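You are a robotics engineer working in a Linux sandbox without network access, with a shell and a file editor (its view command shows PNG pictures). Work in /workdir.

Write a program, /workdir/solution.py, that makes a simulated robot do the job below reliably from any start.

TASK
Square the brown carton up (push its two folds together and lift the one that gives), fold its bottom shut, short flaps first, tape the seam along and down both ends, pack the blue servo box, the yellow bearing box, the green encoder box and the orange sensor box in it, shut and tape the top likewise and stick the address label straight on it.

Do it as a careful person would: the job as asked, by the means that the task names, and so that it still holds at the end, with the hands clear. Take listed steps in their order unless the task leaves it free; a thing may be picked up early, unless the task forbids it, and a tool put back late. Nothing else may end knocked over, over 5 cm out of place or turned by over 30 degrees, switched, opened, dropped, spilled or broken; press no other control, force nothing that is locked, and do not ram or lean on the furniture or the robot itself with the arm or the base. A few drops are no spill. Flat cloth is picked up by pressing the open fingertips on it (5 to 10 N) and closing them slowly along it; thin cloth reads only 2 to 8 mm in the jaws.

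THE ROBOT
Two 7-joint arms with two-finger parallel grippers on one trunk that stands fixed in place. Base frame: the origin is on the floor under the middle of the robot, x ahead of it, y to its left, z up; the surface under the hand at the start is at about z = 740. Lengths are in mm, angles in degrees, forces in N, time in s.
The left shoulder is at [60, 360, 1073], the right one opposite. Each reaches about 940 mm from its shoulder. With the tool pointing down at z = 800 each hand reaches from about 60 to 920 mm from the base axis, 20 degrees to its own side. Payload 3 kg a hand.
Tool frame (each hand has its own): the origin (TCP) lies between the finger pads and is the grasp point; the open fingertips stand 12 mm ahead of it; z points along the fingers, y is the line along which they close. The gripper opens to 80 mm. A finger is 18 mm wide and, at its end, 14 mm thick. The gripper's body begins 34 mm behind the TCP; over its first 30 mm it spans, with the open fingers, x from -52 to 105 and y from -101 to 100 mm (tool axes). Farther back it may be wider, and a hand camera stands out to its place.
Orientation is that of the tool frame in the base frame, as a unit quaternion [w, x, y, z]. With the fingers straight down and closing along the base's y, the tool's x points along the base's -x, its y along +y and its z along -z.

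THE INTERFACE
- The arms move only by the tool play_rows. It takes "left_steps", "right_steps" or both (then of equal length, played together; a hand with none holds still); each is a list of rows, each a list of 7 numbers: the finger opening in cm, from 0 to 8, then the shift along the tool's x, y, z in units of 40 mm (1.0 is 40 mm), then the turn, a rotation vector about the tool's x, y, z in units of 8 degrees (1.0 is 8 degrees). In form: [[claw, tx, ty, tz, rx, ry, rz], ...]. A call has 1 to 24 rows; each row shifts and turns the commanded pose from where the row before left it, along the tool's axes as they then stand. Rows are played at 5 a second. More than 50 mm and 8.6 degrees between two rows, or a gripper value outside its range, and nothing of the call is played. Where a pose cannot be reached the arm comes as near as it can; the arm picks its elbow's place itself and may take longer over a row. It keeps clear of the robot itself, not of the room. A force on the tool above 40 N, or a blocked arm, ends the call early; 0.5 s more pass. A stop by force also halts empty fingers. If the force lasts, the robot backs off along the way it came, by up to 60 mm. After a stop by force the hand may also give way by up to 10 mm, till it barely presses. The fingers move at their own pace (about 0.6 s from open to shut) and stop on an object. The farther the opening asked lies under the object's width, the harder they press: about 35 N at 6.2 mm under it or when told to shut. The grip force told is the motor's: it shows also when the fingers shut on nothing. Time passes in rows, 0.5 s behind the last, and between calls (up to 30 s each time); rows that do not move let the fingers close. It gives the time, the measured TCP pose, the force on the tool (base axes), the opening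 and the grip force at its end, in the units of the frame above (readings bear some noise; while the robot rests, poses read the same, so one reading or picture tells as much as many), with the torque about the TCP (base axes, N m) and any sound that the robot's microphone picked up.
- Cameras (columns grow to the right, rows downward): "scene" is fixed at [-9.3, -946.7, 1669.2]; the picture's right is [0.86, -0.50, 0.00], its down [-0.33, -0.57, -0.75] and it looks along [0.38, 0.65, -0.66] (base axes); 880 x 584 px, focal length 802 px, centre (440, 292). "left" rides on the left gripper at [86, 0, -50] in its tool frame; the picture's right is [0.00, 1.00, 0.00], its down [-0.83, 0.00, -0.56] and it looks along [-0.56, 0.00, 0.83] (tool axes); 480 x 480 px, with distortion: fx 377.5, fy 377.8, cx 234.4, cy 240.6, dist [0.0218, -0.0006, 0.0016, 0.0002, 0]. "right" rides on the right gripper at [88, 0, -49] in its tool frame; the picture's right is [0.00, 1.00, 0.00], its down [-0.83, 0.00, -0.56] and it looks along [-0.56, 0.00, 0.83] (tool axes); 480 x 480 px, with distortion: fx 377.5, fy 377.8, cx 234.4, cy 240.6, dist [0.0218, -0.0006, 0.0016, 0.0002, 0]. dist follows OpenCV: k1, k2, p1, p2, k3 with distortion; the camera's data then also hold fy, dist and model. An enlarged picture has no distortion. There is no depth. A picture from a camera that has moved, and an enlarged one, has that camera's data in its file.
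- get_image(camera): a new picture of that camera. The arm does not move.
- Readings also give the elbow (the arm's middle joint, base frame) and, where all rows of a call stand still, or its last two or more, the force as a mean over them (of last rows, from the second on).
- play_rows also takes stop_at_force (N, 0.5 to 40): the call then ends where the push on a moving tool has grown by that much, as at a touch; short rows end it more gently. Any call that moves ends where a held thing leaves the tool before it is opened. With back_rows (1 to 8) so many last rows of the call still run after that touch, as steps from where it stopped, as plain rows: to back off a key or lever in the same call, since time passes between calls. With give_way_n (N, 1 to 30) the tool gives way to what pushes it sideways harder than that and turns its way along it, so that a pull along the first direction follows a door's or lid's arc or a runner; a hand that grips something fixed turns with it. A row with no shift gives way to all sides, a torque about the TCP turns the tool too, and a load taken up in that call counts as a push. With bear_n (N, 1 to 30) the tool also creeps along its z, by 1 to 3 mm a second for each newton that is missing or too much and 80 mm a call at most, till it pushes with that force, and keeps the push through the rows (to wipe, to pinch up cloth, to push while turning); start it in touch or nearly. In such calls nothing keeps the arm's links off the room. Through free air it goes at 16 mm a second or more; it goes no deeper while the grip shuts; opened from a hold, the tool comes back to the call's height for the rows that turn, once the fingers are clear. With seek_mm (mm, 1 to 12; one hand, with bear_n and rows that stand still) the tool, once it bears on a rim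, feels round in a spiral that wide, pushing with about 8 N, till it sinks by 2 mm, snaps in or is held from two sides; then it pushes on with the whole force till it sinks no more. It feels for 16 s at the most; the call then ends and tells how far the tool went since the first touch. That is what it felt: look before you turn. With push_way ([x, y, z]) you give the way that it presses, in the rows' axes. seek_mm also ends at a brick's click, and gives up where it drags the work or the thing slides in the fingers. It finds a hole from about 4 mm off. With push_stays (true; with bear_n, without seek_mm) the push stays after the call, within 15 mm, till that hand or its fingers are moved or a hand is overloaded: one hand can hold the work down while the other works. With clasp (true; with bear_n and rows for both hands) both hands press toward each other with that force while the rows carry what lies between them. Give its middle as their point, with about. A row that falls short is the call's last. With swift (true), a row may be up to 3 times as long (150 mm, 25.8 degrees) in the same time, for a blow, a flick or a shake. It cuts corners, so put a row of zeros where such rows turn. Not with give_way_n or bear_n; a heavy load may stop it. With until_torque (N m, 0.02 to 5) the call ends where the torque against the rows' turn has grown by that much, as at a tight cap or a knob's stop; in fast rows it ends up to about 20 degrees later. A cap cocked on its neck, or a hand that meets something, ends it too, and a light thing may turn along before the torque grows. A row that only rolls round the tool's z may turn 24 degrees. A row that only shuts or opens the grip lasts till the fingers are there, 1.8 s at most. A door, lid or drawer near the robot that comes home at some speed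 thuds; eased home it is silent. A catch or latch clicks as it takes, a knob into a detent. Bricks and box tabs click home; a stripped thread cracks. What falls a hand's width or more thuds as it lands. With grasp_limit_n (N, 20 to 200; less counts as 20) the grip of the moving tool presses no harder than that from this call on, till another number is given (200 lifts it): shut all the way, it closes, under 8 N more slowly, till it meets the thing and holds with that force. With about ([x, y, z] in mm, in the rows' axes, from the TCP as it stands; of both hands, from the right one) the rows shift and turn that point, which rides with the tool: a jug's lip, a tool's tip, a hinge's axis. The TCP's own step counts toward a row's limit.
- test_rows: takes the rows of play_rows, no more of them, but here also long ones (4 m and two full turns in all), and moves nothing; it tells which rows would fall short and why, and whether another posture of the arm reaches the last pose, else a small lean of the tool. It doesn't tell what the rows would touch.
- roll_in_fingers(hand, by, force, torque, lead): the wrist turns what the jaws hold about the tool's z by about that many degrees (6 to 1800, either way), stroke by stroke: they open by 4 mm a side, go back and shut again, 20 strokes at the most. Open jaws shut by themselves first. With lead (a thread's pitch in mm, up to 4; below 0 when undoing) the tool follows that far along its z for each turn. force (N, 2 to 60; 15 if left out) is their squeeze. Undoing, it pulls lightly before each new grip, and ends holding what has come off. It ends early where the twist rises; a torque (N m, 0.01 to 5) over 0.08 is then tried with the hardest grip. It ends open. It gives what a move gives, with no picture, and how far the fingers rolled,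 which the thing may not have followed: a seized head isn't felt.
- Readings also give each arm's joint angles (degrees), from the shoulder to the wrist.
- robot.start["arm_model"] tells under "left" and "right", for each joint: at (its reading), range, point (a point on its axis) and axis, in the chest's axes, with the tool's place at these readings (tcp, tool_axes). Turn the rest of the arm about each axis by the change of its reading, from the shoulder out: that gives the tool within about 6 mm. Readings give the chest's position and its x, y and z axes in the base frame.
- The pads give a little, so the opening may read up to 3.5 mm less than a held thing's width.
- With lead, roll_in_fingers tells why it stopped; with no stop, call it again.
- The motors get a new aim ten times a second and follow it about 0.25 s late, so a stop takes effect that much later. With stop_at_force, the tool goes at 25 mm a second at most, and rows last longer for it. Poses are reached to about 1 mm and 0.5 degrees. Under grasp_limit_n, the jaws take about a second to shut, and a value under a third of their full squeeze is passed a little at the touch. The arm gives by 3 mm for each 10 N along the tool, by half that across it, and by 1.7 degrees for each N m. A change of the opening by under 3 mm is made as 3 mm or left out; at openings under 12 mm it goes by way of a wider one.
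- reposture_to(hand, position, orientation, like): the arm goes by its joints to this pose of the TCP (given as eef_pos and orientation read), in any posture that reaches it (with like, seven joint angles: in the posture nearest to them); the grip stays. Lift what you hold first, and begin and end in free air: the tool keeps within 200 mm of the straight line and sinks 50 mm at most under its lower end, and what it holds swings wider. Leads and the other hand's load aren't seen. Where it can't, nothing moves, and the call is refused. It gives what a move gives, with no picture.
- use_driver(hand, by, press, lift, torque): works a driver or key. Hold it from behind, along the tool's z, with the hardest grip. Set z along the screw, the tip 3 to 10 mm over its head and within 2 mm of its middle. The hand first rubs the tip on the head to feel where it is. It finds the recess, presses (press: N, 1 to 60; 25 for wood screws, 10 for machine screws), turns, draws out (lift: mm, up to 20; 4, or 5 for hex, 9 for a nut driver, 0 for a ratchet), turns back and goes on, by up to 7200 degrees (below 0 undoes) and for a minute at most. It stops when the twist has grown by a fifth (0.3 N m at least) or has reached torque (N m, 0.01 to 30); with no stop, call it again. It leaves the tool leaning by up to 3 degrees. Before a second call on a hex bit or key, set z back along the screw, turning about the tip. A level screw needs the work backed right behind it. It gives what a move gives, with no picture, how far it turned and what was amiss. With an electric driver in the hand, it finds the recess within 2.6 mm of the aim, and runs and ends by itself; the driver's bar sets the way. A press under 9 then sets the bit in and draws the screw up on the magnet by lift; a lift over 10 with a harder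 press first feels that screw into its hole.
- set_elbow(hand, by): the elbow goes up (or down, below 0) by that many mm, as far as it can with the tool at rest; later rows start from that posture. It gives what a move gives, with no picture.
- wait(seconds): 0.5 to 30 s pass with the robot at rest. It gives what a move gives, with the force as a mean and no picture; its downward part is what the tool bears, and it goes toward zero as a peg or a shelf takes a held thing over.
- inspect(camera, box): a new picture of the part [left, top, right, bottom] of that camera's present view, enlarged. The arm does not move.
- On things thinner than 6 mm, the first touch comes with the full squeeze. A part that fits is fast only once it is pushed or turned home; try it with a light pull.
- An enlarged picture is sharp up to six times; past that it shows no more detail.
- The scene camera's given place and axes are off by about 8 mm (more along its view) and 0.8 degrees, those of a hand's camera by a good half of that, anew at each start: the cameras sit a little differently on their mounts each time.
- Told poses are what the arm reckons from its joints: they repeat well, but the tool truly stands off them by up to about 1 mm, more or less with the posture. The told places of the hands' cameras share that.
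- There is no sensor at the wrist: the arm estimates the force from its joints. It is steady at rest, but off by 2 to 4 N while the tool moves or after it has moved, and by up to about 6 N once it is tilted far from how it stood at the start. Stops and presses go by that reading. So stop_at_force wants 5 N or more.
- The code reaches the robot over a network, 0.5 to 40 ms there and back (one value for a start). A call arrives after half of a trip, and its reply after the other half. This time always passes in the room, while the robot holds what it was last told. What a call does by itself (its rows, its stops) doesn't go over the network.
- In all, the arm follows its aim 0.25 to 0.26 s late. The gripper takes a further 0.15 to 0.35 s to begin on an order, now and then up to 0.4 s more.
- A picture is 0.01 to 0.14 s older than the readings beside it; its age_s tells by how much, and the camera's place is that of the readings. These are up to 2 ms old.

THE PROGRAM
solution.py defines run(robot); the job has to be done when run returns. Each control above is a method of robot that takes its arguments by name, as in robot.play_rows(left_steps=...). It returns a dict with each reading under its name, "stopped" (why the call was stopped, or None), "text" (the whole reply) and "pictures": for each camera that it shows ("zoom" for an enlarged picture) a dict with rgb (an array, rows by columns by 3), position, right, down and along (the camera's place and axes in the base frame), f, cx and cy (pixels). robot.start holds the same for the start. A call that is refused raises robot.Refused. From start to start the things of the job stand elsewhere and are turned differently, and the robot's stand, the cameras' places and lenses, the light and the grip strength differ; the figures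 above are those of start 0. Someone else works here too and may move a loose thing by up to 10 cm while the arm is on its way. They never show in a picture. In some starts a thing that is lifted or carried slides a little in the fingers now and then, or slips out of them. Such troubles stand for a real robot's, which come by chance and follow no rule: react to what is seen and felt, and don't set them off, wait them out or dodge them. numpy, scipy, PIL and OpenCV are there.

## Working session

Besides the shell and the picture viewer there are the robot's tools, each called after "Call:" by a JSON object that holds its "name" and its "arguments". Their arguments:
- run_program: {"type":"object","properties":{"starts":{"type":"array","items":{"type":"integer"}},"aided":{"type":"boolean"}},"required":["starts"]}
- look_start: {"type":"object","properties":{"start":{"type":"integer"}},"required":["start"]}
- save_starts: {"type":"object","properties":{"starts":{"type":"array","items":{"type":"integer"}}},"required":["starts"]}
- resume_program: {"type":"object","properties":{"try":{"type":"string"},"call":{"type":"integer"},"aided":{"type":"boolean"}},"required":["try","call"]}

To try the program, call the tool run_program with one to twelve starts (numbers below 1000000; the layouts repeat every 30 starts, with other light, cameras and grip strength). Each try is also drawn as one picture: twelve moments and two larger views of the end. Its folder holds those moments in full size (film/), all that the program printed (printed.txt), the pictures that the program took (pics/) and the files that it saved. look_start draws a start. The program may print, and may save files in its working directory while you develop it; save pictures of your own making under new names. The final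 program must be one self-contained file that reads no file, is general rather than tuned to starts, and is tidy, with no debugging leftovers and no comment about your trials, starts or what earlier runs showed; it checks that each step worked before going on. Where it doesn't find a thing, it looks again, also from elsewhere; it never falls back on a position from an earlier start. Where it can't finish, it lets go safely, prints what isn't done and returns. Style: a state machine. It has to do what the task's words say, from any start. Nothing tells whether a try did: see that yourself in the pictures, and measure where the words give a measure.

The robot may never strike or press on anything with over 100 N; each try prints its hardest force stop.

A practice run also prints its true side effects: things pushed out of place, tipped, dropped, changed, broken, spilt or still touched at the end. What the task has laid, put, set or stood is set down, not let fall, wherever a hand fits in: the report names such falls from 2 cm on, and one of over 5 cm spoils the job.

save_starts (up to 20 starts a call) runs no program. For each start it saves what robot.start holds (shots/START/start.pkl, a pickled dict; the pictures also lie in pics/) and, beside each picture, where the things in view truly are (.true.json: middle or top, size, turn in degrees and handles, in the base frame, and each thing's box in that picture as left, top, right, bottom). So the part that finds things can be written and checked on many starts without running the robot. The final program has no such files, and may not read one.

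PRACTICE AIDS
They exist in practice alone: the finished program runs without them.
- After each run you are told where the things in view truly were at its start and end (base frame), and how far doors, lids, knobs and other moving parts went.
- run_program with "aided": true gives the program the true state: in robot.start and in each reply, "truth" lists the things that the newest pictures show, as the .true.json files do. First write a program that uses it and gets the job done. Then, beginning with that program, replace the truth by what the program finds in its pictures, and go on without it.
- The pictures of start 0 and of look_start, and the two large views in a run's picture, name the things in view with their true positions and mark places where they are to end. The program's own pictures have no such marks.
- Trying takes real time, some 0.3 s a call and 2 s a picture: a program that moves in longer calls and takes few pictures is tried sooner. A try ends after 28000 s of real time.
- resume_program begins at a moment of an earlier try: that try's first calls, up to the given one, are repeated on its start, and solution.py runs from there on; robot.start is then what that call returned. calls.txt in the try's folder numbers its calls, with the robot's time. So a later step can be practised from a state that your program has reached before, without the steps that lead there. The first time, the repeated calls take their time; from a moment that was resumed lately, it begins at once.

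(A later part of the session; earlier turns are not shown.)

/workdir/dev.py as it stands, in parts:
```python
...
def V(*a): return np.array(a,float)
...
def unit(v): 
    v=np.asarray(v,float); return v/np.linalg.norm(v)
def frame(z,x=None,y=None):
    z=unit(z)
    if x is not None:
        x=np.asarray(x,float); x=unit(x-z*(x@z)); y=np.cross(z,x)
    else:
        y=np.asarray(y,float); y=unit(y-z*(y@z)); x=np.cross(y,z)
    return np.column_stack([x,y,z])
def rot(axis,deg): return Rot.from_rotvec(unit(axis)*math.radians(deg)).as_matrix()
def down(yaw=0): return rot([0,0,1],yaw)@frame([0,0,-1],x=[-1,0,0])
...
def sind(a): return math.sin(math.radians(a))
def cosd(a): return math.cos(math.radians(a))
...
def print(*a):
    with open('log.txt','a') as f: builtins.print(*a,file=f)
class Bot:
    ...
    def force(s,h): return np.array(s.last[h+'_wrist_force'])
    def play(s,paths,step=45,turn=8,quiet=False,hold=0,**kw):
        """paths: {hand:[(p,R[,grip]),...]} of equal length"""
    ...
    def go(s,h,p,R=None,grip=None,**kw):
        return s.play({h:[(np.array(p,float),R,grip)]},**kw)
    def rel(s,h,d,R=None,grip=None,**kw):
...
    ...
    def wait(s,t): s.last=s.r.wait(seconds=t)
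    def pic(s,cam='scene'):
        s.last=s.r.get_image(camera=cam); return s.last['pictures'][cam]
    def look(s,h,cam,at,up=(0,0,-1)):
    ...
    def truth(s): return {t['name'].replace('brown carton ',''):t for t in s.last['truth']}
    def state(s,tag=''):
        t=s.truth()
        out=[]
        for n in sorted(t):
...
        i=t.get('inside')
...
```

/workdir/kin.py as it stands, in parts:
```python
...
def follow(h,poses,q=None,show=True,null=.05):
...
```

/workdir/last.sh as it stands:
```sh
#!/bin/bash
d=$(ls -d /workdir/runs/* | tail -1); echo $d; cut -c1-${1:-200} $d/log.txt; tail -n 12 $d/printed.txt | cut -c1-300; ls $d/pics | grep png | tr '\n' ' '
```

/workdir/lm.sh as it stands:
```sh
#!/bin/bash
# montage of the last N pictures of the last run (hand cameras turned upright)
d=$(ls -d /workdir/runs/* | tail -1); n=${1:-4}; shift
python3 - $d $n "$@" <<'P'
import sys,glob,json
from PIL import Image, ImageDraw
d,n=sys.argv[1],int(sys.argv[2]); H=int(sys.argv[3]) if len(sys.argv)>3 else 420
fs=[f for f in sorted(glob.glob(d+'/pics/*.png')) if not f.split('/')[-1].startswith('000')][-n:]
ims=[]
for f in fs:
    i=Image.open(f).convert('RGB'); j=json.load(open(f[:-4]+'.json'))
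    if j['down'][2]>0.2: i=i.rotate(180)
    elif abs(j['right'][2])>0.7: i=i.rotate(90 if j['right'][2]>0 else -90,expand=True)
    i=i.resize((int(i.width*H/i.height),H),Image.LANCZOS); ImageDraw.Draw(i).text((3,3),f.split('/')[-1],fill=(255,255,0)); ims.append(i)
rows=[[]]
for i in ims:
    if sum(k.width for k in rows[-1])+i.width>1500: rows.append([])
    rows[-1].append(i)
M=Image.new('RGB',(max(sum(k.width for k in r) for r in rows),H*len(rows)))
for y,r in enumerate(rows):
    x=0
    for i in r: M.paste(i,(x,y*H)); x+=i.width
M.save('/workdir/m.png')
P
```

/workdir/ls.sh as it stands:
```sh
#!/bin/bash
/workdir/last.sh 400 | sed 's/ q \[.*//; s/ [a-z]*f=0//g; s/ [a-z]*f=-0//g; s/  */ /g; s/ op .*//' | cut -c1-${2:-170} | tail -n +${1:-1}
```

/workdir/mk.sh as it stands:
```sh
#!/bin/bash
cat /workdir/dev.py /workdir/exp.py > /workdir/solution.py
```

Call:
{"name": "run_program", "arguments": {"starts": [0], "aided": true}}

```text
start 0: the program ran to its end; ended at 77 s after 68 calls; force stops 0; side effects: sp gun is still touched; picture: runs/011_start0/film.png
truly, at the start (base frame, mm): blue servo box middle [451.0, 172.0, 769.0], turned -107.0 degrees; brown carton inside top [358.0, -162.0, 823.0], turned -86.0 degrees; yellow bearing box middle [423.0, 81.0, 763.0], turned -107.0 degrees; green encoder box middle [368.0, 197.0, 766.0], turned -107.0 degrees; orange sensor box middle [341.0, 106.0, 767.0], turned -107.0 degrees; address label middle [556.0, 138.0, 815.0], turned -76.0 degrees; label feeder middle [600.0, 149.0, 777.0], turned -76.0 degrees; picking board middle [391.0, 143.0, 744.0], turned -107.0 degrees; brown carton back top flap middle [506.0, -312.0, 751.0], turned to 0.0 degrees (shut 90.0, open 0.0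); brown carton right top flap middle [504.0, -342.0, 745.0], turned to -0.0 degrees (shut 90.0, open 0.0); brown carton back wall middle [415.0, -318.0, 751.0], turned to 178.0 degrees (shut 90.0, open 0.0); brown carton right wall middle [417.0, -349.0, 745.0], turned to 2.0 degrees (shut 90.0, open 0.0); carton leaflet middle [782.0, -169.0, 873.0], turned -86.0 degrees; red tape gun middle [435.0, -515.0, 769.0], turned -2.0 degrees; brown carton front top flap middle [494.0, -152.0, 742.0], turned to 0.0 degrees (shut 90.0, open 0.0); brown carton left top flap middle [488.0, -122.0, 748.0], turned to 0.0 degrees (shut 90.0, open 0.0)
truly, at the end (base frame, mm): blue servo box middle [451.0, 172.0, 769.0], turned -107.0 degrees; brown carton inside top [385.0, -128.0, 823.0], turned -89.0 degrees; yellow bearing box middle [423.0, 81.0, 763.0], turned -107.0 degrees; green encoder box middle [368.0, 197.0, 766.0], turned -107.0 degrees; orange sensor box middle [341.0, 106.0, 767.0], turned -107.0 degrees; address label middle [556.0, 138.0, 815.0], turned -76.0 degrees; brown carton left wall middle [429.0, -97.0, 752.0], turned to 4.6 degrees (shut 90.0, open 0.0); red tape gun middle [436.0, -521.0, 769.0], turned -3.0 degrees; brown carton back wall middle [432.0, -287.0, 758.0], turned to 175.4 degrees (shut 90.0, open 0.0); brown carton left bottom flap middle [342.0, -98.0, 752.0], turned to 0.0 degrees (shut 90.0, open 0.0); brown carton left top flap middle [517.0, -96.0, 752.0], turned to 0.0 degrees (shut 90.0, open 0.0); brown carton right bottom flap middle [344.0, -319.0, 748.0], turned to -0.0 degrees (shut 90.0, open 0.0); picking board middle [391.0, 143.0, 744.0], turned -107.0 degrees; brown carton front bottom flap middle [338.0, -129.0,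 742.0], turned to 0.1 degrees (shut 90.0, open 0.0); brown carton back bottom flap middle [340.0, -288.0, 758.0], turned to 0.0 degrees (shut 90.0, open 0.0); brown carton back top flap middle [523.0, -286.0, 758.0], turned to 0.0 degrees (shut 90.0, open 0.0)
truly, parts that move: brown carton back top flap turns from 90 (shut) to 0 (open) degrees: 0 at the start, 0 to 0 on the way, 0 at the end; brown carton right top flap turns from 90 (shut) to 0 (open) degrees: -0 at the start, -0 to -0 on the way, 0 at the end; brown carton back wall turns from 90 (shut) to 0 (open) degrees: 178 at the start, 154 to 178 on the way, 175.4 at the end; brown carton right wall turns from 90 (shut) to 0 (open) degrees: 2 at the start, 2 to 26 on the way, 4.6 at the end; brown carton front top flap turns from 90 (shut) to 0 (open) degrees: 0 at the start, 0 to 0.1 on the way, 0.1 at the end; brown carton left top flap turns from 90 (shut) to 0 (open) degrees: 0 at the start, 0 to 0 on the way, 0 at the end; brown carton left wall turns from 90 (shut) to 0 (open) degrees: 2 at the start, 2 to 26 on the way, 4.6 at the end; brown carton back bottom flap turns from 90 (shut) to 0 (open) degrees: 0 at the start, 0 to 0 on the way, 0 at the end
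```

```bash
cd /workdir; ./ls.sh 9 300
```

```text
1.5 0 2 0 (5,0) F8 2.0 z749 | (10,0) F13 2.0 z749 | (15,0) F20 2.0 z750 | (15,1) F20 2.0 z756 | (15,3) F20 4.1 z765 | (15,6) F16 14.0 z782 | (15,9) F13 21.0 z801 | (5,0) F6 2.0 z746
2.1 z749
4 0 2 0 (5,0) F5 2.1 z750 | (10,0) F13 2.0 z749 | (15,0) F19 2.2 z750 | (15,1) F19 4.2 z755 | (15,3) F18 9.4 z770 | (15,6) F14 16.9 z790 | (15,9) F7 25.0 z811 | (5,0) F6 3.3 z753
3.5 z753
1.5 0 9.5 0 (5,0) F6 3.6 z754 | (10,0) F12 3.7 z754 | (15,0) F18 3.9 z754 | (15,1) F18 6.2 z761 | (15,3) F18 11.0 z774 | (15,6) F15 18.1 z793 | (15,9) F9 25.6 z813 | (5,0) F7 3.6 z754
3.7 z754
1.5 0 6.5 6 (5,0) F4 3.8 z754 | (10,0) F10 3.8 z754 | (15,0) F18 4.1 z755 | (15,1) F18 6.4 z761 | (15,3) F17 11.4 z775 | (15,6) F13 18.5 z794 | (15,9) F8 25.8 z813 | (5,0) F6 4.0 z755
4.0 z755
4 0 6.5 6 (5,0) F5 4.2 z755 | (10,0) F10 4.1 z755 | (15,0) F19 4.3 z756 | (15,1) F18 6.7 z762 | (15,3) F16 11.6 z776 | (15,6) F13 18.8 z795 | (15,9) F7 26.0 z814 | (5,0) F6 4.2 z755
4.3 z756
1.5 2 2 6 (5,0) F6 4.5 z756 | (10,0) F12 4.5 z756 | (15,0) F19 4.7 z757 | (15,1) F18 6.8 z763 | (15,3) F16 11.6 z776 | (15,6) F13 18.7 z795 | (15,9) F6 26.0 z814 | (5,0) F6 4.5 z756
4.6 z756
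000_left.png 000_right.png 000_scene.png 008_scene.png 
```

```bash
cd /workdir
cat > exp.py <<'E'
def run(robot):
    b=Bot(robot)
    b.go('left',[450,100,1000]); b.go('right',[450,-300,1000])
    t=b.truth(); yaw=t['inside']['yaw']
    u=V(cosd(yaw),sind(yaw),0); w=np.cross(Z,u)
    B=V(*t['right wall']['pivot']); mid=B-30*u; mid[2]=752
    b.go('right',mid+Z*30,down(yaw+90),grip=80)
    b.go('right',mid+Z*9.5,down(yaw+90),step=10)
    b.go('right',V(430,-205,b.cmd['right'][0][2]),down(0),step=10,turn=3)
    b.rel('right',[0,0,100])
    b.pic(); b.state()
    t=b.truth(); B=V(*t['right wall']['pivot']); C=V(*t['back wall']['pivot']); u=C-B; u[2]=0; u=unit(u); w=np.cross(Z,u)
    A=B-220*u; A[2]=740
    def left(s,lam):
        R=frame(-Z*cosd(lam)+u*sind(lam),x=-u)
        return A+u*s+Z*(2+18*sind(lam))-R@V(-9,0,12),R
    def right(s,z,lam):
        R=frame(-Z*cosd(lam)+u*sind(lam),x=u)
        return A+u*s+Z*z-R@V(-9,0,2),R
    def up(pr): return pr[0]+Z*80,pr[1],60
    def st(tag):
        t=b.truth(); print(tag,'FL',b.force('left'),'FR',b.force('right'),[(t[n]['now'],t[n]['pivot'][1:]) for n in('right wall','back wall','left wall') if n in t])
    b.play({'left':[up(left(-6,0))],'right':[up(right(390,12,8))]},quiet=True)
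    b.play({'left':[left(-6,0),left(0,0)],'right':[right(390,12,8)]*2},step=20,quiet=True)
    for th in (2,4,6,8,12,20,30,40,50,60,70,80,90,100,105):
        sl=np.interp(th,[2,25,60,75],[0,0,100,150]); ll=np.interp(th,[50,75],[0,22]); lr=np.interp(th,[30,90],[8,48])
        dl=max([0]+[x*cosd(ll)-h*sind(ll)-(h*cosd(ll)+x*sind(ll))/math.tan(math.radians(th)) for x,h in((43,69),(43,107))])
        pre=np.interp(th,[8,20,40],[19,10,5])
        b.play({'left':[left(pre*.6+sl,ll)],'right':[right(220-pre*.4+sl+dl+160*cosd(th),6.4+160*sind(th),lr)]},step=10,turn=4,hold=1,quiet=True); st(th)
        if th>=20 and np.linalg.norm(b.force('right'))>22: return
    b.pic()
    b.rel('left',-u*25+Z*20,quiet=True); st('left off')
    for th in (110,120,130,120,110,100,90):
        b.go('right',*right(220-pre*.4+sl+dl+160*cosd(th),5+160*sind(th),lr),step=10,hold=1,quiet=True); st(th)
        b.rel('left',-u*10+Z*15,quiet=True)
    b.rel('right',u*15+Z*15); st('released')
    b.rel('right',Z*50); b.wait(1); st('released')
    b.pic(); st('end')
E
./mk.sh
```

```text
(no output)
```

Call:
{"name": "run_program", "arguments": {"starts": [0], "aided": true}}

```text
start 0: the program crashed; ended at 49 s after 44 calls; force stops 0; side effects: none; picture: runs/012_start0/film.png
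truly, at the start (base frame, mm): blue servo box middle [451.0, 172.0, 769.0], turned -107.0 degrees; brown carton inside top [358.0, -162.0, 823.0], turned -86.0 degrees; yellow bearing box middle [423.0, 81.0, 763.0], turned -107.0 degrees; green encoder box middle [368.0, 197.0, 766.0], turned -107.0 degrees; orange sensor box middle [341.0, 106.0, 767.0], turned -107.0 degrees; address label middle [556.0, 138.0, 815.0], turned -76.0 degrees; label feeder middle [600.0, 149.0, 777.0], turned -76.0 degrees; picking board middle [391.0, 143.0, 744.0], turned -107.0 degrees; brown carton back top flap middle [506.0, -312.0, 751.0], turned to 0.0 degrees (shut 90.0, open 0.0); brown carton right top flap middle [504.0, -342.0, 745.0], turned to -0.0 degrees (shut 90.0, open 0.0); brown carton back wall middle [415.0, -318.0, 751.0], turned to 178.0 degrees (shut 90.0, open 0.0); brown carton right wall middle [417.0, -349.0, 745.0], turned to 2.0 degrees (shut 90.0, open 0.0); carton leaflet middle [782.0, -169.0, 873.0], turned -86.0 degrees; red tape gun middle [435.0, -515.0, 769.0], turned -2.0 degrees; brown carton front top flap middle [494.0, -152.0, 742.0], turned to 0.0 degrees (shut 90.0, open 0.0); brown carton left top flap middle [488.0, -122.0, 748.0], turned to 0.0 degrees (shut 90.0, open 0.0)
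truly, at the end (base frame, mm): brown carton middle [431.0, -342.0, 742.0], turned -88.0 degrees; blue servo box middle [451.0, 172.0, 769.0], turned -107.0 degrees; yellow bearing box middle [423.0, 81.0, 763.0], turned -107.0 degrees; green encoder box middle [368.0, 197.0, 766.0], turned -107.0 degrees; orange sensor box middle [341.0, 106.0, 767.0], turned -107.0 degrees; address label middle [556.0, 138.0, 815.0], turned -76.0 degrees; brown carton back wall middle [431.0, -343.0, 905.0], turned to 90.2 degrees (shut 90.0, open 0.0); brown carton back top flap middle [522.0, -339.0, 905.0], turned to 0.0 degrees (shut 90.0, open 0.0); brown carton back bottom flap middle [340.0, -347.0, 905.0], turned to 0.0 degrees (shut 90.0, open 0.0); brown carton right wall middle [436.0, -454.0, 824.0], turned to 89.8 degrees (shut 90.0, open 0.0); brown carton right top flap middle [523.0, -451.0, 823.0], turned to 0.0 degrees (shut 90.0, open 0.0); brown carton right bottom flap middle [349.0, -458.0, 823.0], turned to -0.0 degrees (shut 90.0, open 0.0); brown carton left bottom flap middle [339.0, -235.0, 824.0], turned to -0.0 degrees (shut 90.0, open 0.0); red tape gun middle [436.0, -516.0, 769.0], turned -3.0 degrees; picking board middle [391.0, 143.0, 744.0], turned -107.0 degrees; brown carton front top flap middle [522.0, -338.0, 742.0], turned to 0.0 degrees (shut 90.0, open 0.0)
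truly, parts that move: brown carton back top flap turns from 90 (shut) to 0 (open) degrees: 0 at the start, 0 to 0 on the way, 0 at the end; brown carton right top flap turns from 90 (shut) to 0 (open) degrees: -0 at the start, -0 to -0 on the way, 0 at the end; brown carton back wall turns from 90 (shut) to 0 (open) degrees: 178 at the start, 45 to 178 on the way, 90.2 at the end; brown carton right wall turns from 90 (shut) to 0 (open) degrees: 2 at the start, 2 to 135 on the way, 89.8 at the end; brown carton front top flap turns from 90 (shut) to 0 (open) degrees: 0 at the start, 0 to 0.1 on the way, 0 at the end; brown carton left top flap turns from 90 (shut) to 0 (open) degrees: 0 at the start, 0 to 0 on the way, -0 at the end; brown carton left wall turns from 90 (shut) to 0 (open) degrees: 2 at the start, 2 to 110.2 on the way, 110.2 at the end; brown carton back bottom flap turns from 90 (shut) to 0 (open) degrees: 0 at the start, 0 to 0 on the way, 0 at the end
Traceback (most recent call last):
  File "solution.py", line 134, in run
    b.pic(); st('end')
             ~~^^^^^^^
  File "solution.py", line 118, in st
    t=b.truth(); print(tag,'FL',b.force('left'),'FR',b.force('right'),[(t[n]['now'],t[n]['pivot'][1:]) for n in('right wall','back wall','left wall') if n in t])
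                                ~~~~~~~^^^^^^^^
  File "solution.py", line 34, in force
    def force(s,h): return np.array(s.last[h+'_wrist_force'])
                                    ~~~~~~^^^^^^^^^^^^^^^^^^
KeyError: 'left_wrist_force'
```

```bash
cd /workdir; ./ls.sh 9 200; ./lm.sh 2
```

```text
2 FL [ 1.8 23. 4.4] FR [ 1.2 -27.3 0.5] [(2.0, [-238.0, 743.0]), (178.0, [-398.0, 749.0]), (2.0, [-178.0, 749.0])]
4 FL [ 1.6 23.5 4.9] FR [ 1.9 -24. 0. ] [(3.9, [-238.0, 743.0]), (176.1, [-398.0, 755.0]), (3.9, [-178.0, 755.0])]
6 FL [ 0.9 24.6 5.6] FR [ 1.6 -24.9 0.2] [(6.0, [-238.0, 743.0]), (174.0, [-397.0, 761.0]), (6.1, [-177.0, 761.0])]
8 FL [ 1.1 24.6 5.3] FR [ 2.1 -25.4 2.5] [(8.2, [-238.0, 743.0]), (171.8, [-396.0, 766.0]), (8.2, [-176.0, 767.0])]
12 FL [ 2.2 21.2 4.2] FR [ 0.2 -20.4 2.5] [(12.1, [-238.0, 743.0]), (167.9, [-394.0, 777.0]), (12.2, [-174.0, 777.0])]
20 FL [ 2.6 13.3 1.3] FR [ 1.6 -12.9 0.2] [(20.4, [-238.0, 743.0]), (159.6, [-388.0, 799.0]), (20.4, [-168.0, 800.0])]
30 FL [ 2.8 15.3 2.9] FR [ 1. -9.1 3.6] [(30.4, [-251.0, 743.0]), (149.6, [-389.0, 825.0]), (30.4, [-169.0, 825.0])]
40 FL [0.6 8.4 2. ] FR [ 2.7 -6.5 3.7] [(40.6, [-280.0, 743.0]), (139.4, [-402.0, 848.0]), (40.6, [-182.0, 848.0])]
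50 FL [ 1.6 11.6 2.3] FR [ 0.7 -8.2 2.9] [(50.5, [-310.0, 743.0]), (129.5, [-411.0, 867.0]), (50.5, [-191.0, 867.0])]
60 FL [ 1.6 6.5 -1.9] FR [ 0.4 -5.9 4.1] [(60.9, [-339.0, 743.0]), (119.1, [-417.0, 883.0]), (60.9, [-197.0, 884.0])]
70 FL [0.4 5.6 2.8] FR [ 2.1 -5.3 0.9] [(71.3, [-373.0, 743.0]), (108.7, [-424.0, 895.0]), (71.3, [-205.0, 895.0])]
80 FL [-0.5 10.1 1.1] FR [ 2.6 -5.4 4.8] [(84.5, [-400.0, 743.0]), (95.6, [-415.0, 903.0]), (84.5, [-195.0, 903.0])]
90 FL [0.9 1.6 0.4] FR [ 1.5 -1.5 0.6] [(95.9, [-418.0, 743.0]), (84.1, [-401.0, 903.0]), (95.9, [-181.0, 903.0])]
100 FL [ 2.1 0.9 -0.4] FR [ 1.6 -1. 0.2] [(105.5, [-430.0, 743.0]), (74.5, [-388.0, 898.0]), (105.5, [-168.0, 900.0])]
105 FL [ 1.7 0.5 -0.4] FR [ 1. -0.4 0.2] [(110.2, [-435.0, 743.0]), (69.8, [-382.0, 894.0]), (110.2, [-163.0, 898.0])]
left off FL [ 1.9 -1.4 0.2] FR [ 1.5 0.4 -0.4] [(109.0, [-434.0, 743.0]), (71.0, [-381.0, 895.0])]
110 FL [ 1.2 -1.6 0.5] FR [ 1.6 1.4 -0.1] [(113.7, [-431.0, 743.0]), (66.3, [-367.0, 890.0])]
120 FL [ 0.7 14.6 0.5] FR [ 2.7 -11.7 4.5] [(127.0, [-442.0, 743.0]), (53.0, [-351.0, 875.0])]
130 FL [ 0.7 11.2 -14.3] FR [ 0.8 -7.1 35.7] [(135.0, [-443.0, 743.0]), (45.0, [-342.0, 867.0])]
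120 FL [1.4 0. 0.6] FR [2.6 1.6 0.2] [(125.8, [-453.0, 743.0]), (54.2, [-359.0, 873.0])]
110 FL [ 0.6 -0.9 -0.6] FR [ 1.3 1.2 -0.2] [(117.5, [-453.0, 743.0]), (62.5, [-379.0, 885.0])]
100 FL [ 0.9 0. -0.1] FR [ 1.6 1.8 -0.5] [(109.9, [-453.0, 743.0]), (70.1, [-398.0, 894.0])]
90 FL [ 1. 0.2 -0.5] FR [2.7 4. 5.7] [(100.5, [-453.0, 743.0]), (79.5, [-423.0, 901.0])]
46.2 r [ 437.6 -439.9 928. ] err [-0.1 0.4 0.9] 0.5 F [ 1.3 0.7 -1.7]
released FL [ 2.8 -1.2 1.3] FR [ 1.3 0.7 -1.7] [(89.8, [-452.0, 743.0]), (90.2, [-453.0, 903.0])]
47.2 r [ 437.6 -439.9 978. ] err [-0.5 0.1 0.6] 0.4 F [1.6 1.4 0. ]
released FL [3.1 0.3 1.3] FR [ 1.1 1.5 -0.4] [(89.8, [-452.0, 743.0]), (90.2, [-453.0, 903.0])]
 File "solution.py", line 134, in run
 b.pic(); st('end')
 ~~^^^^^^^
 File "solution.py", line 118, in st
 t=b.truth(); print(tag,'FL',b.force('left'),'FR',b.force('right'),[(t[n]['now'],t[n]['pivot'][1:]) for n in('right wall','back wall','left wall') if n in t])
 ~~~~~~~^^^^^^^^
 File "solution.py", line 34, in force
 def force(s,h): return np.array(s.last[h+'_wrist_force'])
 ~~~~~~^^^^^^^^^^^^^^^^^^
KeyError: 'left_wrist_force'
000_left.png 000_right.png 000_scene.png 008_scene.png 030_scene.png 052_scene.png 
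```

```bash
cd /workdir
python3 - <<'E'
s=open('dev.py').read()
s=s.replace("s.last=s.r.get_image(camera=cam); return s.last['pictures'][cam]","r=s.r.get_image(camera=cam); s.last=dict(s.last,truth=r.get('truth')); return r['pictures'][cam]")
open('dev.py','w').write(s)
E
cat > k1.py <<'E'
from kin import *
from dev import V,frame,rot,sind,cosd,X,Y,Z,down
import builtins
for h,sg in(('left',1),('right',-1)):
  for c in (V(430,-250,0),):
    ps=[]
    for a in (0,-45,-75,-45,15,45,90,0,-90,-165):
        R=rot(Y,a)@frame(V(0,-sg*cosd(20),-sind(20)),x=Z)
        ps.append((c+V(0,sg*125,860),R))
    follow(h,[(ps[0][0]+V(0,sg*30,120),down(-90*sg) if 0 else down(0))]+ps)
E
python3 k1.py
```

```text
l [430 -95 980] q [ 30  13  22 117  -6  51  55] margin 57 err 0.0 elbow [ 172  260 1363] wrist [ 380  -23 1187]
l [ 430 -125  860] q [  1  38  44 124 115  35  12] margin 49 err 0.0 elbow [ 299  296 1287] wrist [ 412   40 1012]
l [ 430 -125  860] q [  9  34  36 128 141  46 -48] margin 22 err 0.0 elbow [ 281  276 1298] wrist [387  49 995]
l [ 430 -125  860] q [ 12  35  32 131 147  61 -82] margin 16 err 0.0 elbow [ 286  269 1290] wrist [373  65 966]
l [ 430 -125  860] q [  5  36  40 128 141  45 -50] margin 23 err 0.0 elbow [ 290  286 1293] wrist [390  50 995]
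l [ 430 -125  860] q [ -8  46  54 122 101  29  31] margin 51 err 0.0 elbow [ 327  331 1259] wrist [ 423   44 1009]
l [ 430 -125  860] q [-10  49  53 121  84  37  70] margin 48 err 0.0 elbow [ 339  341 1242] wrist [441  59 988]
l [ 430 -125  860] q [ -8  54  46 116  80  55 112] margin 6 err 0.0 elbow [ 356  343 1211] wrist [470  81 941]
l [ 430 -125  860] q [ -4  42  50 123 114  31  10] margin 50 err 0.0 elbow [ 313  314 1274] wrist [ 415   40 1012]
l [ 430 -125  860] q [  7  39  35 132 145  66 -99] margin 19 err 0.0 elbow [ 305  281 1274] wrist [373  74 947]
l [ 430 -125  860] q [  11   50   25  123  121   89 -166] margin 42 err 0.0 elbow [ 337  269 1220] wrist [412  99 875]
r [ 430 -405  980] q [ -4 -23  -3 157  -2  46  -6] margin 16 err 0.0 elbow [  12 -362 1396] wrist [ 342 -396 1187]
r [ 430 -375  860] q [-12  20 -15 141  61  84  15] margin 33 err 0.0 elbow [ 234 -420 1342] wrist [ 407 -540 1010]
r [ 430 -375  860] q [-18  20 -13 146  73  84 -34] margin 27 err 0.0 elbow [ 228 -433 1343] wrist [ 366 -545  993]
r [ 430 -375  860] q [-22  24 -12 146  77  92 -67] margin 28 err 0.0 elbow [ 243 -452 1327] wrist [ 352 -558  965]
r [ 430 -375  860] q [-18  20 -13 146  73  84 -34] margin 27 err 0.0 elbow [ 228 -433 1343] wrist [ 366 -545  993]
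r [ 430 -375  860] q [-11  22 -16 138  57  87  31] margin 36 err 0.0 elbow [ 245 -420 1336] wrist [ 423 -544 1009]
r [ 430 -375  860] q [-10  28 -17 130  52  96  59] margin 43 err 0.0 elbow [ 272 -420 1314] wrist [ 456 -554  993]
r [ 430 -375  860] q [ -6  40 -21 120  52 114  98] margin 21 err 0.0 elbow [ 318 -418 1264] wrist [ 490 -573  947]
r [ 430 -375  860] q [ -6  21 -21 141  62  86  15] margin 33 err 0.0 elbow [ 240 -409 1341] wrist [ 408 -540 1011]
r [ 430 -375  860] q [-18  29 -16 144  78  99 -84] margin 29 err 0.0 elbow [ 262 -452 1313] wrist [ 350 -566  947]
r [ 430 -375  860] q [ -28   44   -6  128   65  117 -158] margin 46 err 0.0 elbow [ 302 -500 1242] wrist [ 400 -597  874]
```

```bash
cd /workdir; ls; echo ------; cat dev.py; echo ------; cat exp.py; cat mk.sh last.sh ls.sh lm.sh
```

```text
base0.py
cam.py
dev.py
exp.py
k1.py
kin.py
last.sh
lm.sh
ls.sh
m.png
m0.png
m1.png
m2.png
m3.png
mk.sh
mont.py
pics
runs
shots
solution.py
start0
tab.py
tab.txt
tab2.py
------
import numpy as np, math
from scipy.spatial.transform import Rotation as Rot
np.set_printoptions(precision=1,suppress=True,linewidth=200)
def V(*a): return np.array(a,float)
X,Y,Z=np.eye(3)
def unit(v): 
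    v=np.asarray(v,float); return v/np.linalg.norm(v)
def frame(z,x=None,y=None):
    z=unit(z)
    if x is not None:
        x=np.asarray(x,float); x=unit(x-z*(x@z)); y=np.cross(z,x)
    else:
        y=np.asarray(y,float); y=unit(y-z*(y@z)); x=np.cross(y,z)
    return np.column_stack([x,y,z])
def rot(axis,deg): return Rot.from_rotvec(unit(axis)*math.radians(deg)).as_matrix()
def down(yaw=0): return rot([0,0,1],yaw)@frame([0,0,-1],x=[-1,0,0])
def angle(R0,R1): return np.degrees(np.linalg.norm(Rot.from_matrix(R0.T@R1).as_rotvec()))
def sind(a): return math.sin(math.radians(a))
def cosd(a): return math.cos(math.radians(a))
HANDS=('left','right')
import builtins
def print(*a):
    with open('log.txt','a') as f: builtins.print(*a,file=f)
class Bot:
    def __init__(s,robot):
        s.r=robot; s.last=robot.start
        s.grip={h:(0 if s.last[h+'_gripper_force']>10 else s.last[h+'_opening']) for h in HANDS}
        s.cmd={h:s.pose(h) for h in HANDS}
    def sync(s,h):
        p,R=s.pose(h); s.cmd[h]=(p,R)
    def pose(s,h):
        q=s.last[h+'_orientation']
        return np.array(s.last[h+'_eef_pos'],float),Rot.from_quat([q[1],q[2],q[3],q[0]]).as_matrix()
    def force(s,h): return np.array(s.last[h+'_wrist_force'])
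    def play(s,paths,step=45,turn=8,quiet=False,hold=0,**kw):
        """paths: {hand:[(p,R[,grip]),...]} of equal length"""
        cur={h:s.cmd[h] for h in paths}; bad=False
        rows={h:[] for h in paths}
        for k in range(len(next(iter(paths.values())))):
            n=1
            for h in paths:
                p,R=paths[h][k][:2]
                if R is None: R=cur[h][1]
                n=max(n,math.ceil(np.linalg.norm(p-cur[h][0])/step-1e-6),math.ceil(angle(cur[h][1],R)/turn-1e-6))
            for h in paths:
                w=paths[h][k]; p,R=np.array(w[0],float),w[1]
                p0,R0=cur[h]
                if R is None: R=R0
                if len(w)>2 and w[2] is not None: s.grip[h]=w[2]
                rv=Rot.from_matrix(R0.T@R).as_rotvec(); Rc=R0
                for i in range(n):
                    d=Rc.T@(p-p0)/n
                    rows[h].append([float(v) for v in (min(8,max(0,s.grip[h]/10)),*(d/40),*(np.degrees(rv)/n/8))])
                    Rc=Rc@Rot.from_rotvec(rv/n).as_matrix()
                cur[h]=(p,R)
        for h in paths: rows[h]+=[[rows[h][-1][0],0,0,0,0,0,0]]*hold
        N=len(rows[h])
        for i in range(0,N,24):
            s.last=s.r.play_rows(**{h+'_steps':rows[h][i:i+24] for h in paths},**kw)
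            for k in s.last:
                if 'reach' in k or 'short' in k: print('  !!',k,s.last[k]); bad=True
            if s.last['stopped']: print('  stopped:',s.last['stopped'][:150]); bad=True; break
        for h in paths:
            s.cmd[h]=cur[h]
            if bad or 'bear_n' in kw or 'give_way_n' in kw: s.sync(h)
        if not quiet:
            for h in paths:
                p1,R1=s.pose(h)
                print('%.1f'%s.last['clock'],h[0],cur[h][0],'err',p1-cur[h][0],'%.1f'%angle(R1,cur[h][1]),'F',s.force(h),'op',s.last[h+'_opening'],'q',np.round(s.last[h+'_joint angles']).astype(int))
        return s.last
    def go(s,h,p,R=None,grip=None,**kw):
        return s.play({h:[(np.array(p,float),R,grip)]},**kw)
    def rel(s,h,d,R=None,grip=None,**kw):
        return s.go(h,s.cmd[h][0]+np.array(d,float),R,grip,**kw)
    def jaw(s,h,g,**kw):
        s.grip[h]=g
        s.last=s.r.play_rows(**{h+'_steps':[[g/10,0,0,0,0,0,0]]},**kw)
        print('jaw',h,g,'->',s.last[h+'_opening'],s.last[h+'_gripper_force'],s.last['stopped'])
    def wait(s,t): s.last=s.r.wait(seconds=t)
    def pic(s,cam='scene'):
        r=s.r.get_image(camera=cam); s.last=dict(s.last,truth=r.get('truth')); return r['pictures'][cam]
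    def look(s,h,cam,at,up=(0,0,-1)):
        al=unit(V(*at)-V(*cam))
        C=frame(al,y=-np.asarray(up,float))
        T=np.column_stack([[0,1,0],[-.826,0,-.5635],[-.5635,0,.826]])
        u,_,vt=np.linalg.svd(C@T.T);R=u@vt
        s.go(h,V(*cam)-R@V(87,0,-50),R)
        return s.pic(h)
    def truth(s): return {t['name'].replace('brown carton ',''):t for t in s.last['truth']}
    def state(s,tag=''):
        t=s.truth()
        out=[]
        for n in sorted(t):
            if 'now' in t[n]: out.append(''.join(w[0] for w in n.split())+'=%g'%t[n]['now'])
        i=t.get('inside')
        print('  STATE',tag,' '.join(out),'| inside',i and (i['top'],i['yaw']), [t['brown carton'].get(k) for k in ('centre','yaw','tilt')] if 'brown carton' in t else '')
------
def run(robot):
    b=Bot(robot)
    b.go('left',[450,100,1000]); b.go('right',[450,-300,1000])
    t=b.truth(); yaw=t['inside']['yaw']
    u=V(cosd(yaw),sind(yaw),0); w=np.cross(Z,u)
    B=V(*t['right wall']['pivot']); mid=B-30*u; mid[2]=752
    b.go('right',mid+Z*30,down(yaw+90),grip=80)
    b.go('right',mid+Z*9.5,down(yaw+90),step=10)
    b.go('right',V(430,-205,b.cmd['right'][0][2]),down(0),step=10,turn=3)
    b.rel('right',[0,0,100])
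    b.pic(); b.state()
    t=b.truth(); B=V(*t['right wall']['pivot']); C=V(*t['back wall']['pivot']); u=C-B; u[2]=0; u=unit(u); w=np.cross(Z,u)
    A=B-220*u; A[2]=740
    def left(s,lam):
        R=frame(-Z*cosd(lam)+u*sind(lam),x=-u)
        return A+u*s+Z*(2+18*sind(lam))-R@V(-9,0,12),R
    def right(s,z,lam):
        R=frame(-Z*cosd(lam)+u*sind(lam),x=u)
        return A+u*s+Z*z-R@V(-9,0,2),R
    def up(pr): return pr[0]+Z*80,pr[1],60
    def st(tag):
        t=b.truth(); print(tag,'FL',b.force('left'),'FR',b.force('right'),[(t[n]['now'],t[n]['pivot'][1:]) for n in('right wall','back wall','left wall') if n in t])
    b.play({'left':[up(left(-6,0))],'right':[up(right(390,12,8))]},quiet=True)
    b.play({'left':[left(-6,0),left(0,0)],'right':[right(390,12,8)]*2},step=20,quiet=True)
    for th in (2,4,6,8,12,20,30,40,50,60,70,80,90,100,105):
        sl=np.interp(th,[2,25,60,75],[0,0,100,150]); ll=np.interp(th,[50,75],[0,22]); lr=np.interp(th,[30,90],[8,48])
        dl=max([0]+[x*cosd(ll)-h*sind(ll)-(h*cosd(ll)+x*sind(ll))/math.tan(math.radians(th)) for x,h in((43,69),(43,107))])
        pre=np.interp(th,[8,20,40],[19,10,5])
        b.play({'left':[left(pre*.6+sl,ll)],'right':[right(220-pre*.4+sl+dl+160*cosd(th),6.4+160*sind(th),lr)]},step=10,turn=4,hold=1,quiet=True); st(th)
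        if th>=20 and np.linalg.norm(b.force('right'))>22: return
    b.pic()
    b.rel('left',-u*25+Z*20,quiet=True); st('left off')
    for th in (110,120,130,120,110,100,90):
        b.go('right',*right(220-pre*.4+sl+dl+160*cosd(th),5+160*sind(th),lr),step=10,hold=1,quiet=True); st(th)
        b.rel('left',-u*10+Z*15,quiet=True)
    b.rel('right',u*15+Z*15); st('released')
    b.rel('right',Z*50); b.wait(1); st('released')
    b.pic(); st('end')
#!/bin/bash
cat /workdir/dev.py /workdir/exp.py > /workdir/solution.py
#!/bin/bash
d=$(ls -d /workdir/runs/* | tail -1); echo $d; cut -c1-${1:-200} $d/log.txt; tail -n 12 $d/printed.txt | cut -c1-300; ls $d/pics | grep png | tr '\n' ' '
#!/bin/bash
/workdir/last.sh 400 | sed 's/ q \[.*//; s/ [a-z]*f=0//g; s/ [a-z]*f=-0//g; s/  */ /g; s/ op .*//' | cut -c1-${2:-170} | tail -n +${1:-1}
#!/bin/bash
# montage of the last N pictures of the last run (hand cameras turned upright)
d=$(ls -d /workdir/runs/* | tail -1); n=${1:-4}; shift
python3 - $d $n "$@" <<'P'
import sys,glob,json
from PIL import Image, ImageDraw
d,n=sys.argv[1],int(sys.argv[2]); H=int(sys.argv[3]) if len(sys.argv)>3 else 420
fs=[f for f in sorted(glob.glob(d+'/pics/*.png')) if not f.split('/')[-1].startswith('000')][-n:]
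ims=[]
for f in fs:
    i=Image.open(f).convert('RGB'); j=json.load(open(f[:-4]+'.json'))
    if j['down'][2]>0.2: i=i.rotate(180)
    elif abs(j['right'][2])>0.7: i=i.rotate(90 if j['right'][2]>0 else -90,expand=True)
    i=i.resize((int(i.width*H/i.height),H),Image.LANCZOS); ImageDraw.Draw(i).text((3,3),f.split('/')[-1],fill=(255,255,0)); ims.append(i)
rows=[[]]
for i in ims:
    if sum(k.width for k in rows[-1])+i.width>1500: rows.append([])
    rows[-1].append(i)
M=Image.new('RGB',(max(sum(k.width for k in r) for r in rows),H*len(rows)))
for y,r in enumerate(rows):
    x=0
    for i in r: M.paste(i,(x,y*H)); x+=i.width
M.save('/workdir/m.png')
P
```

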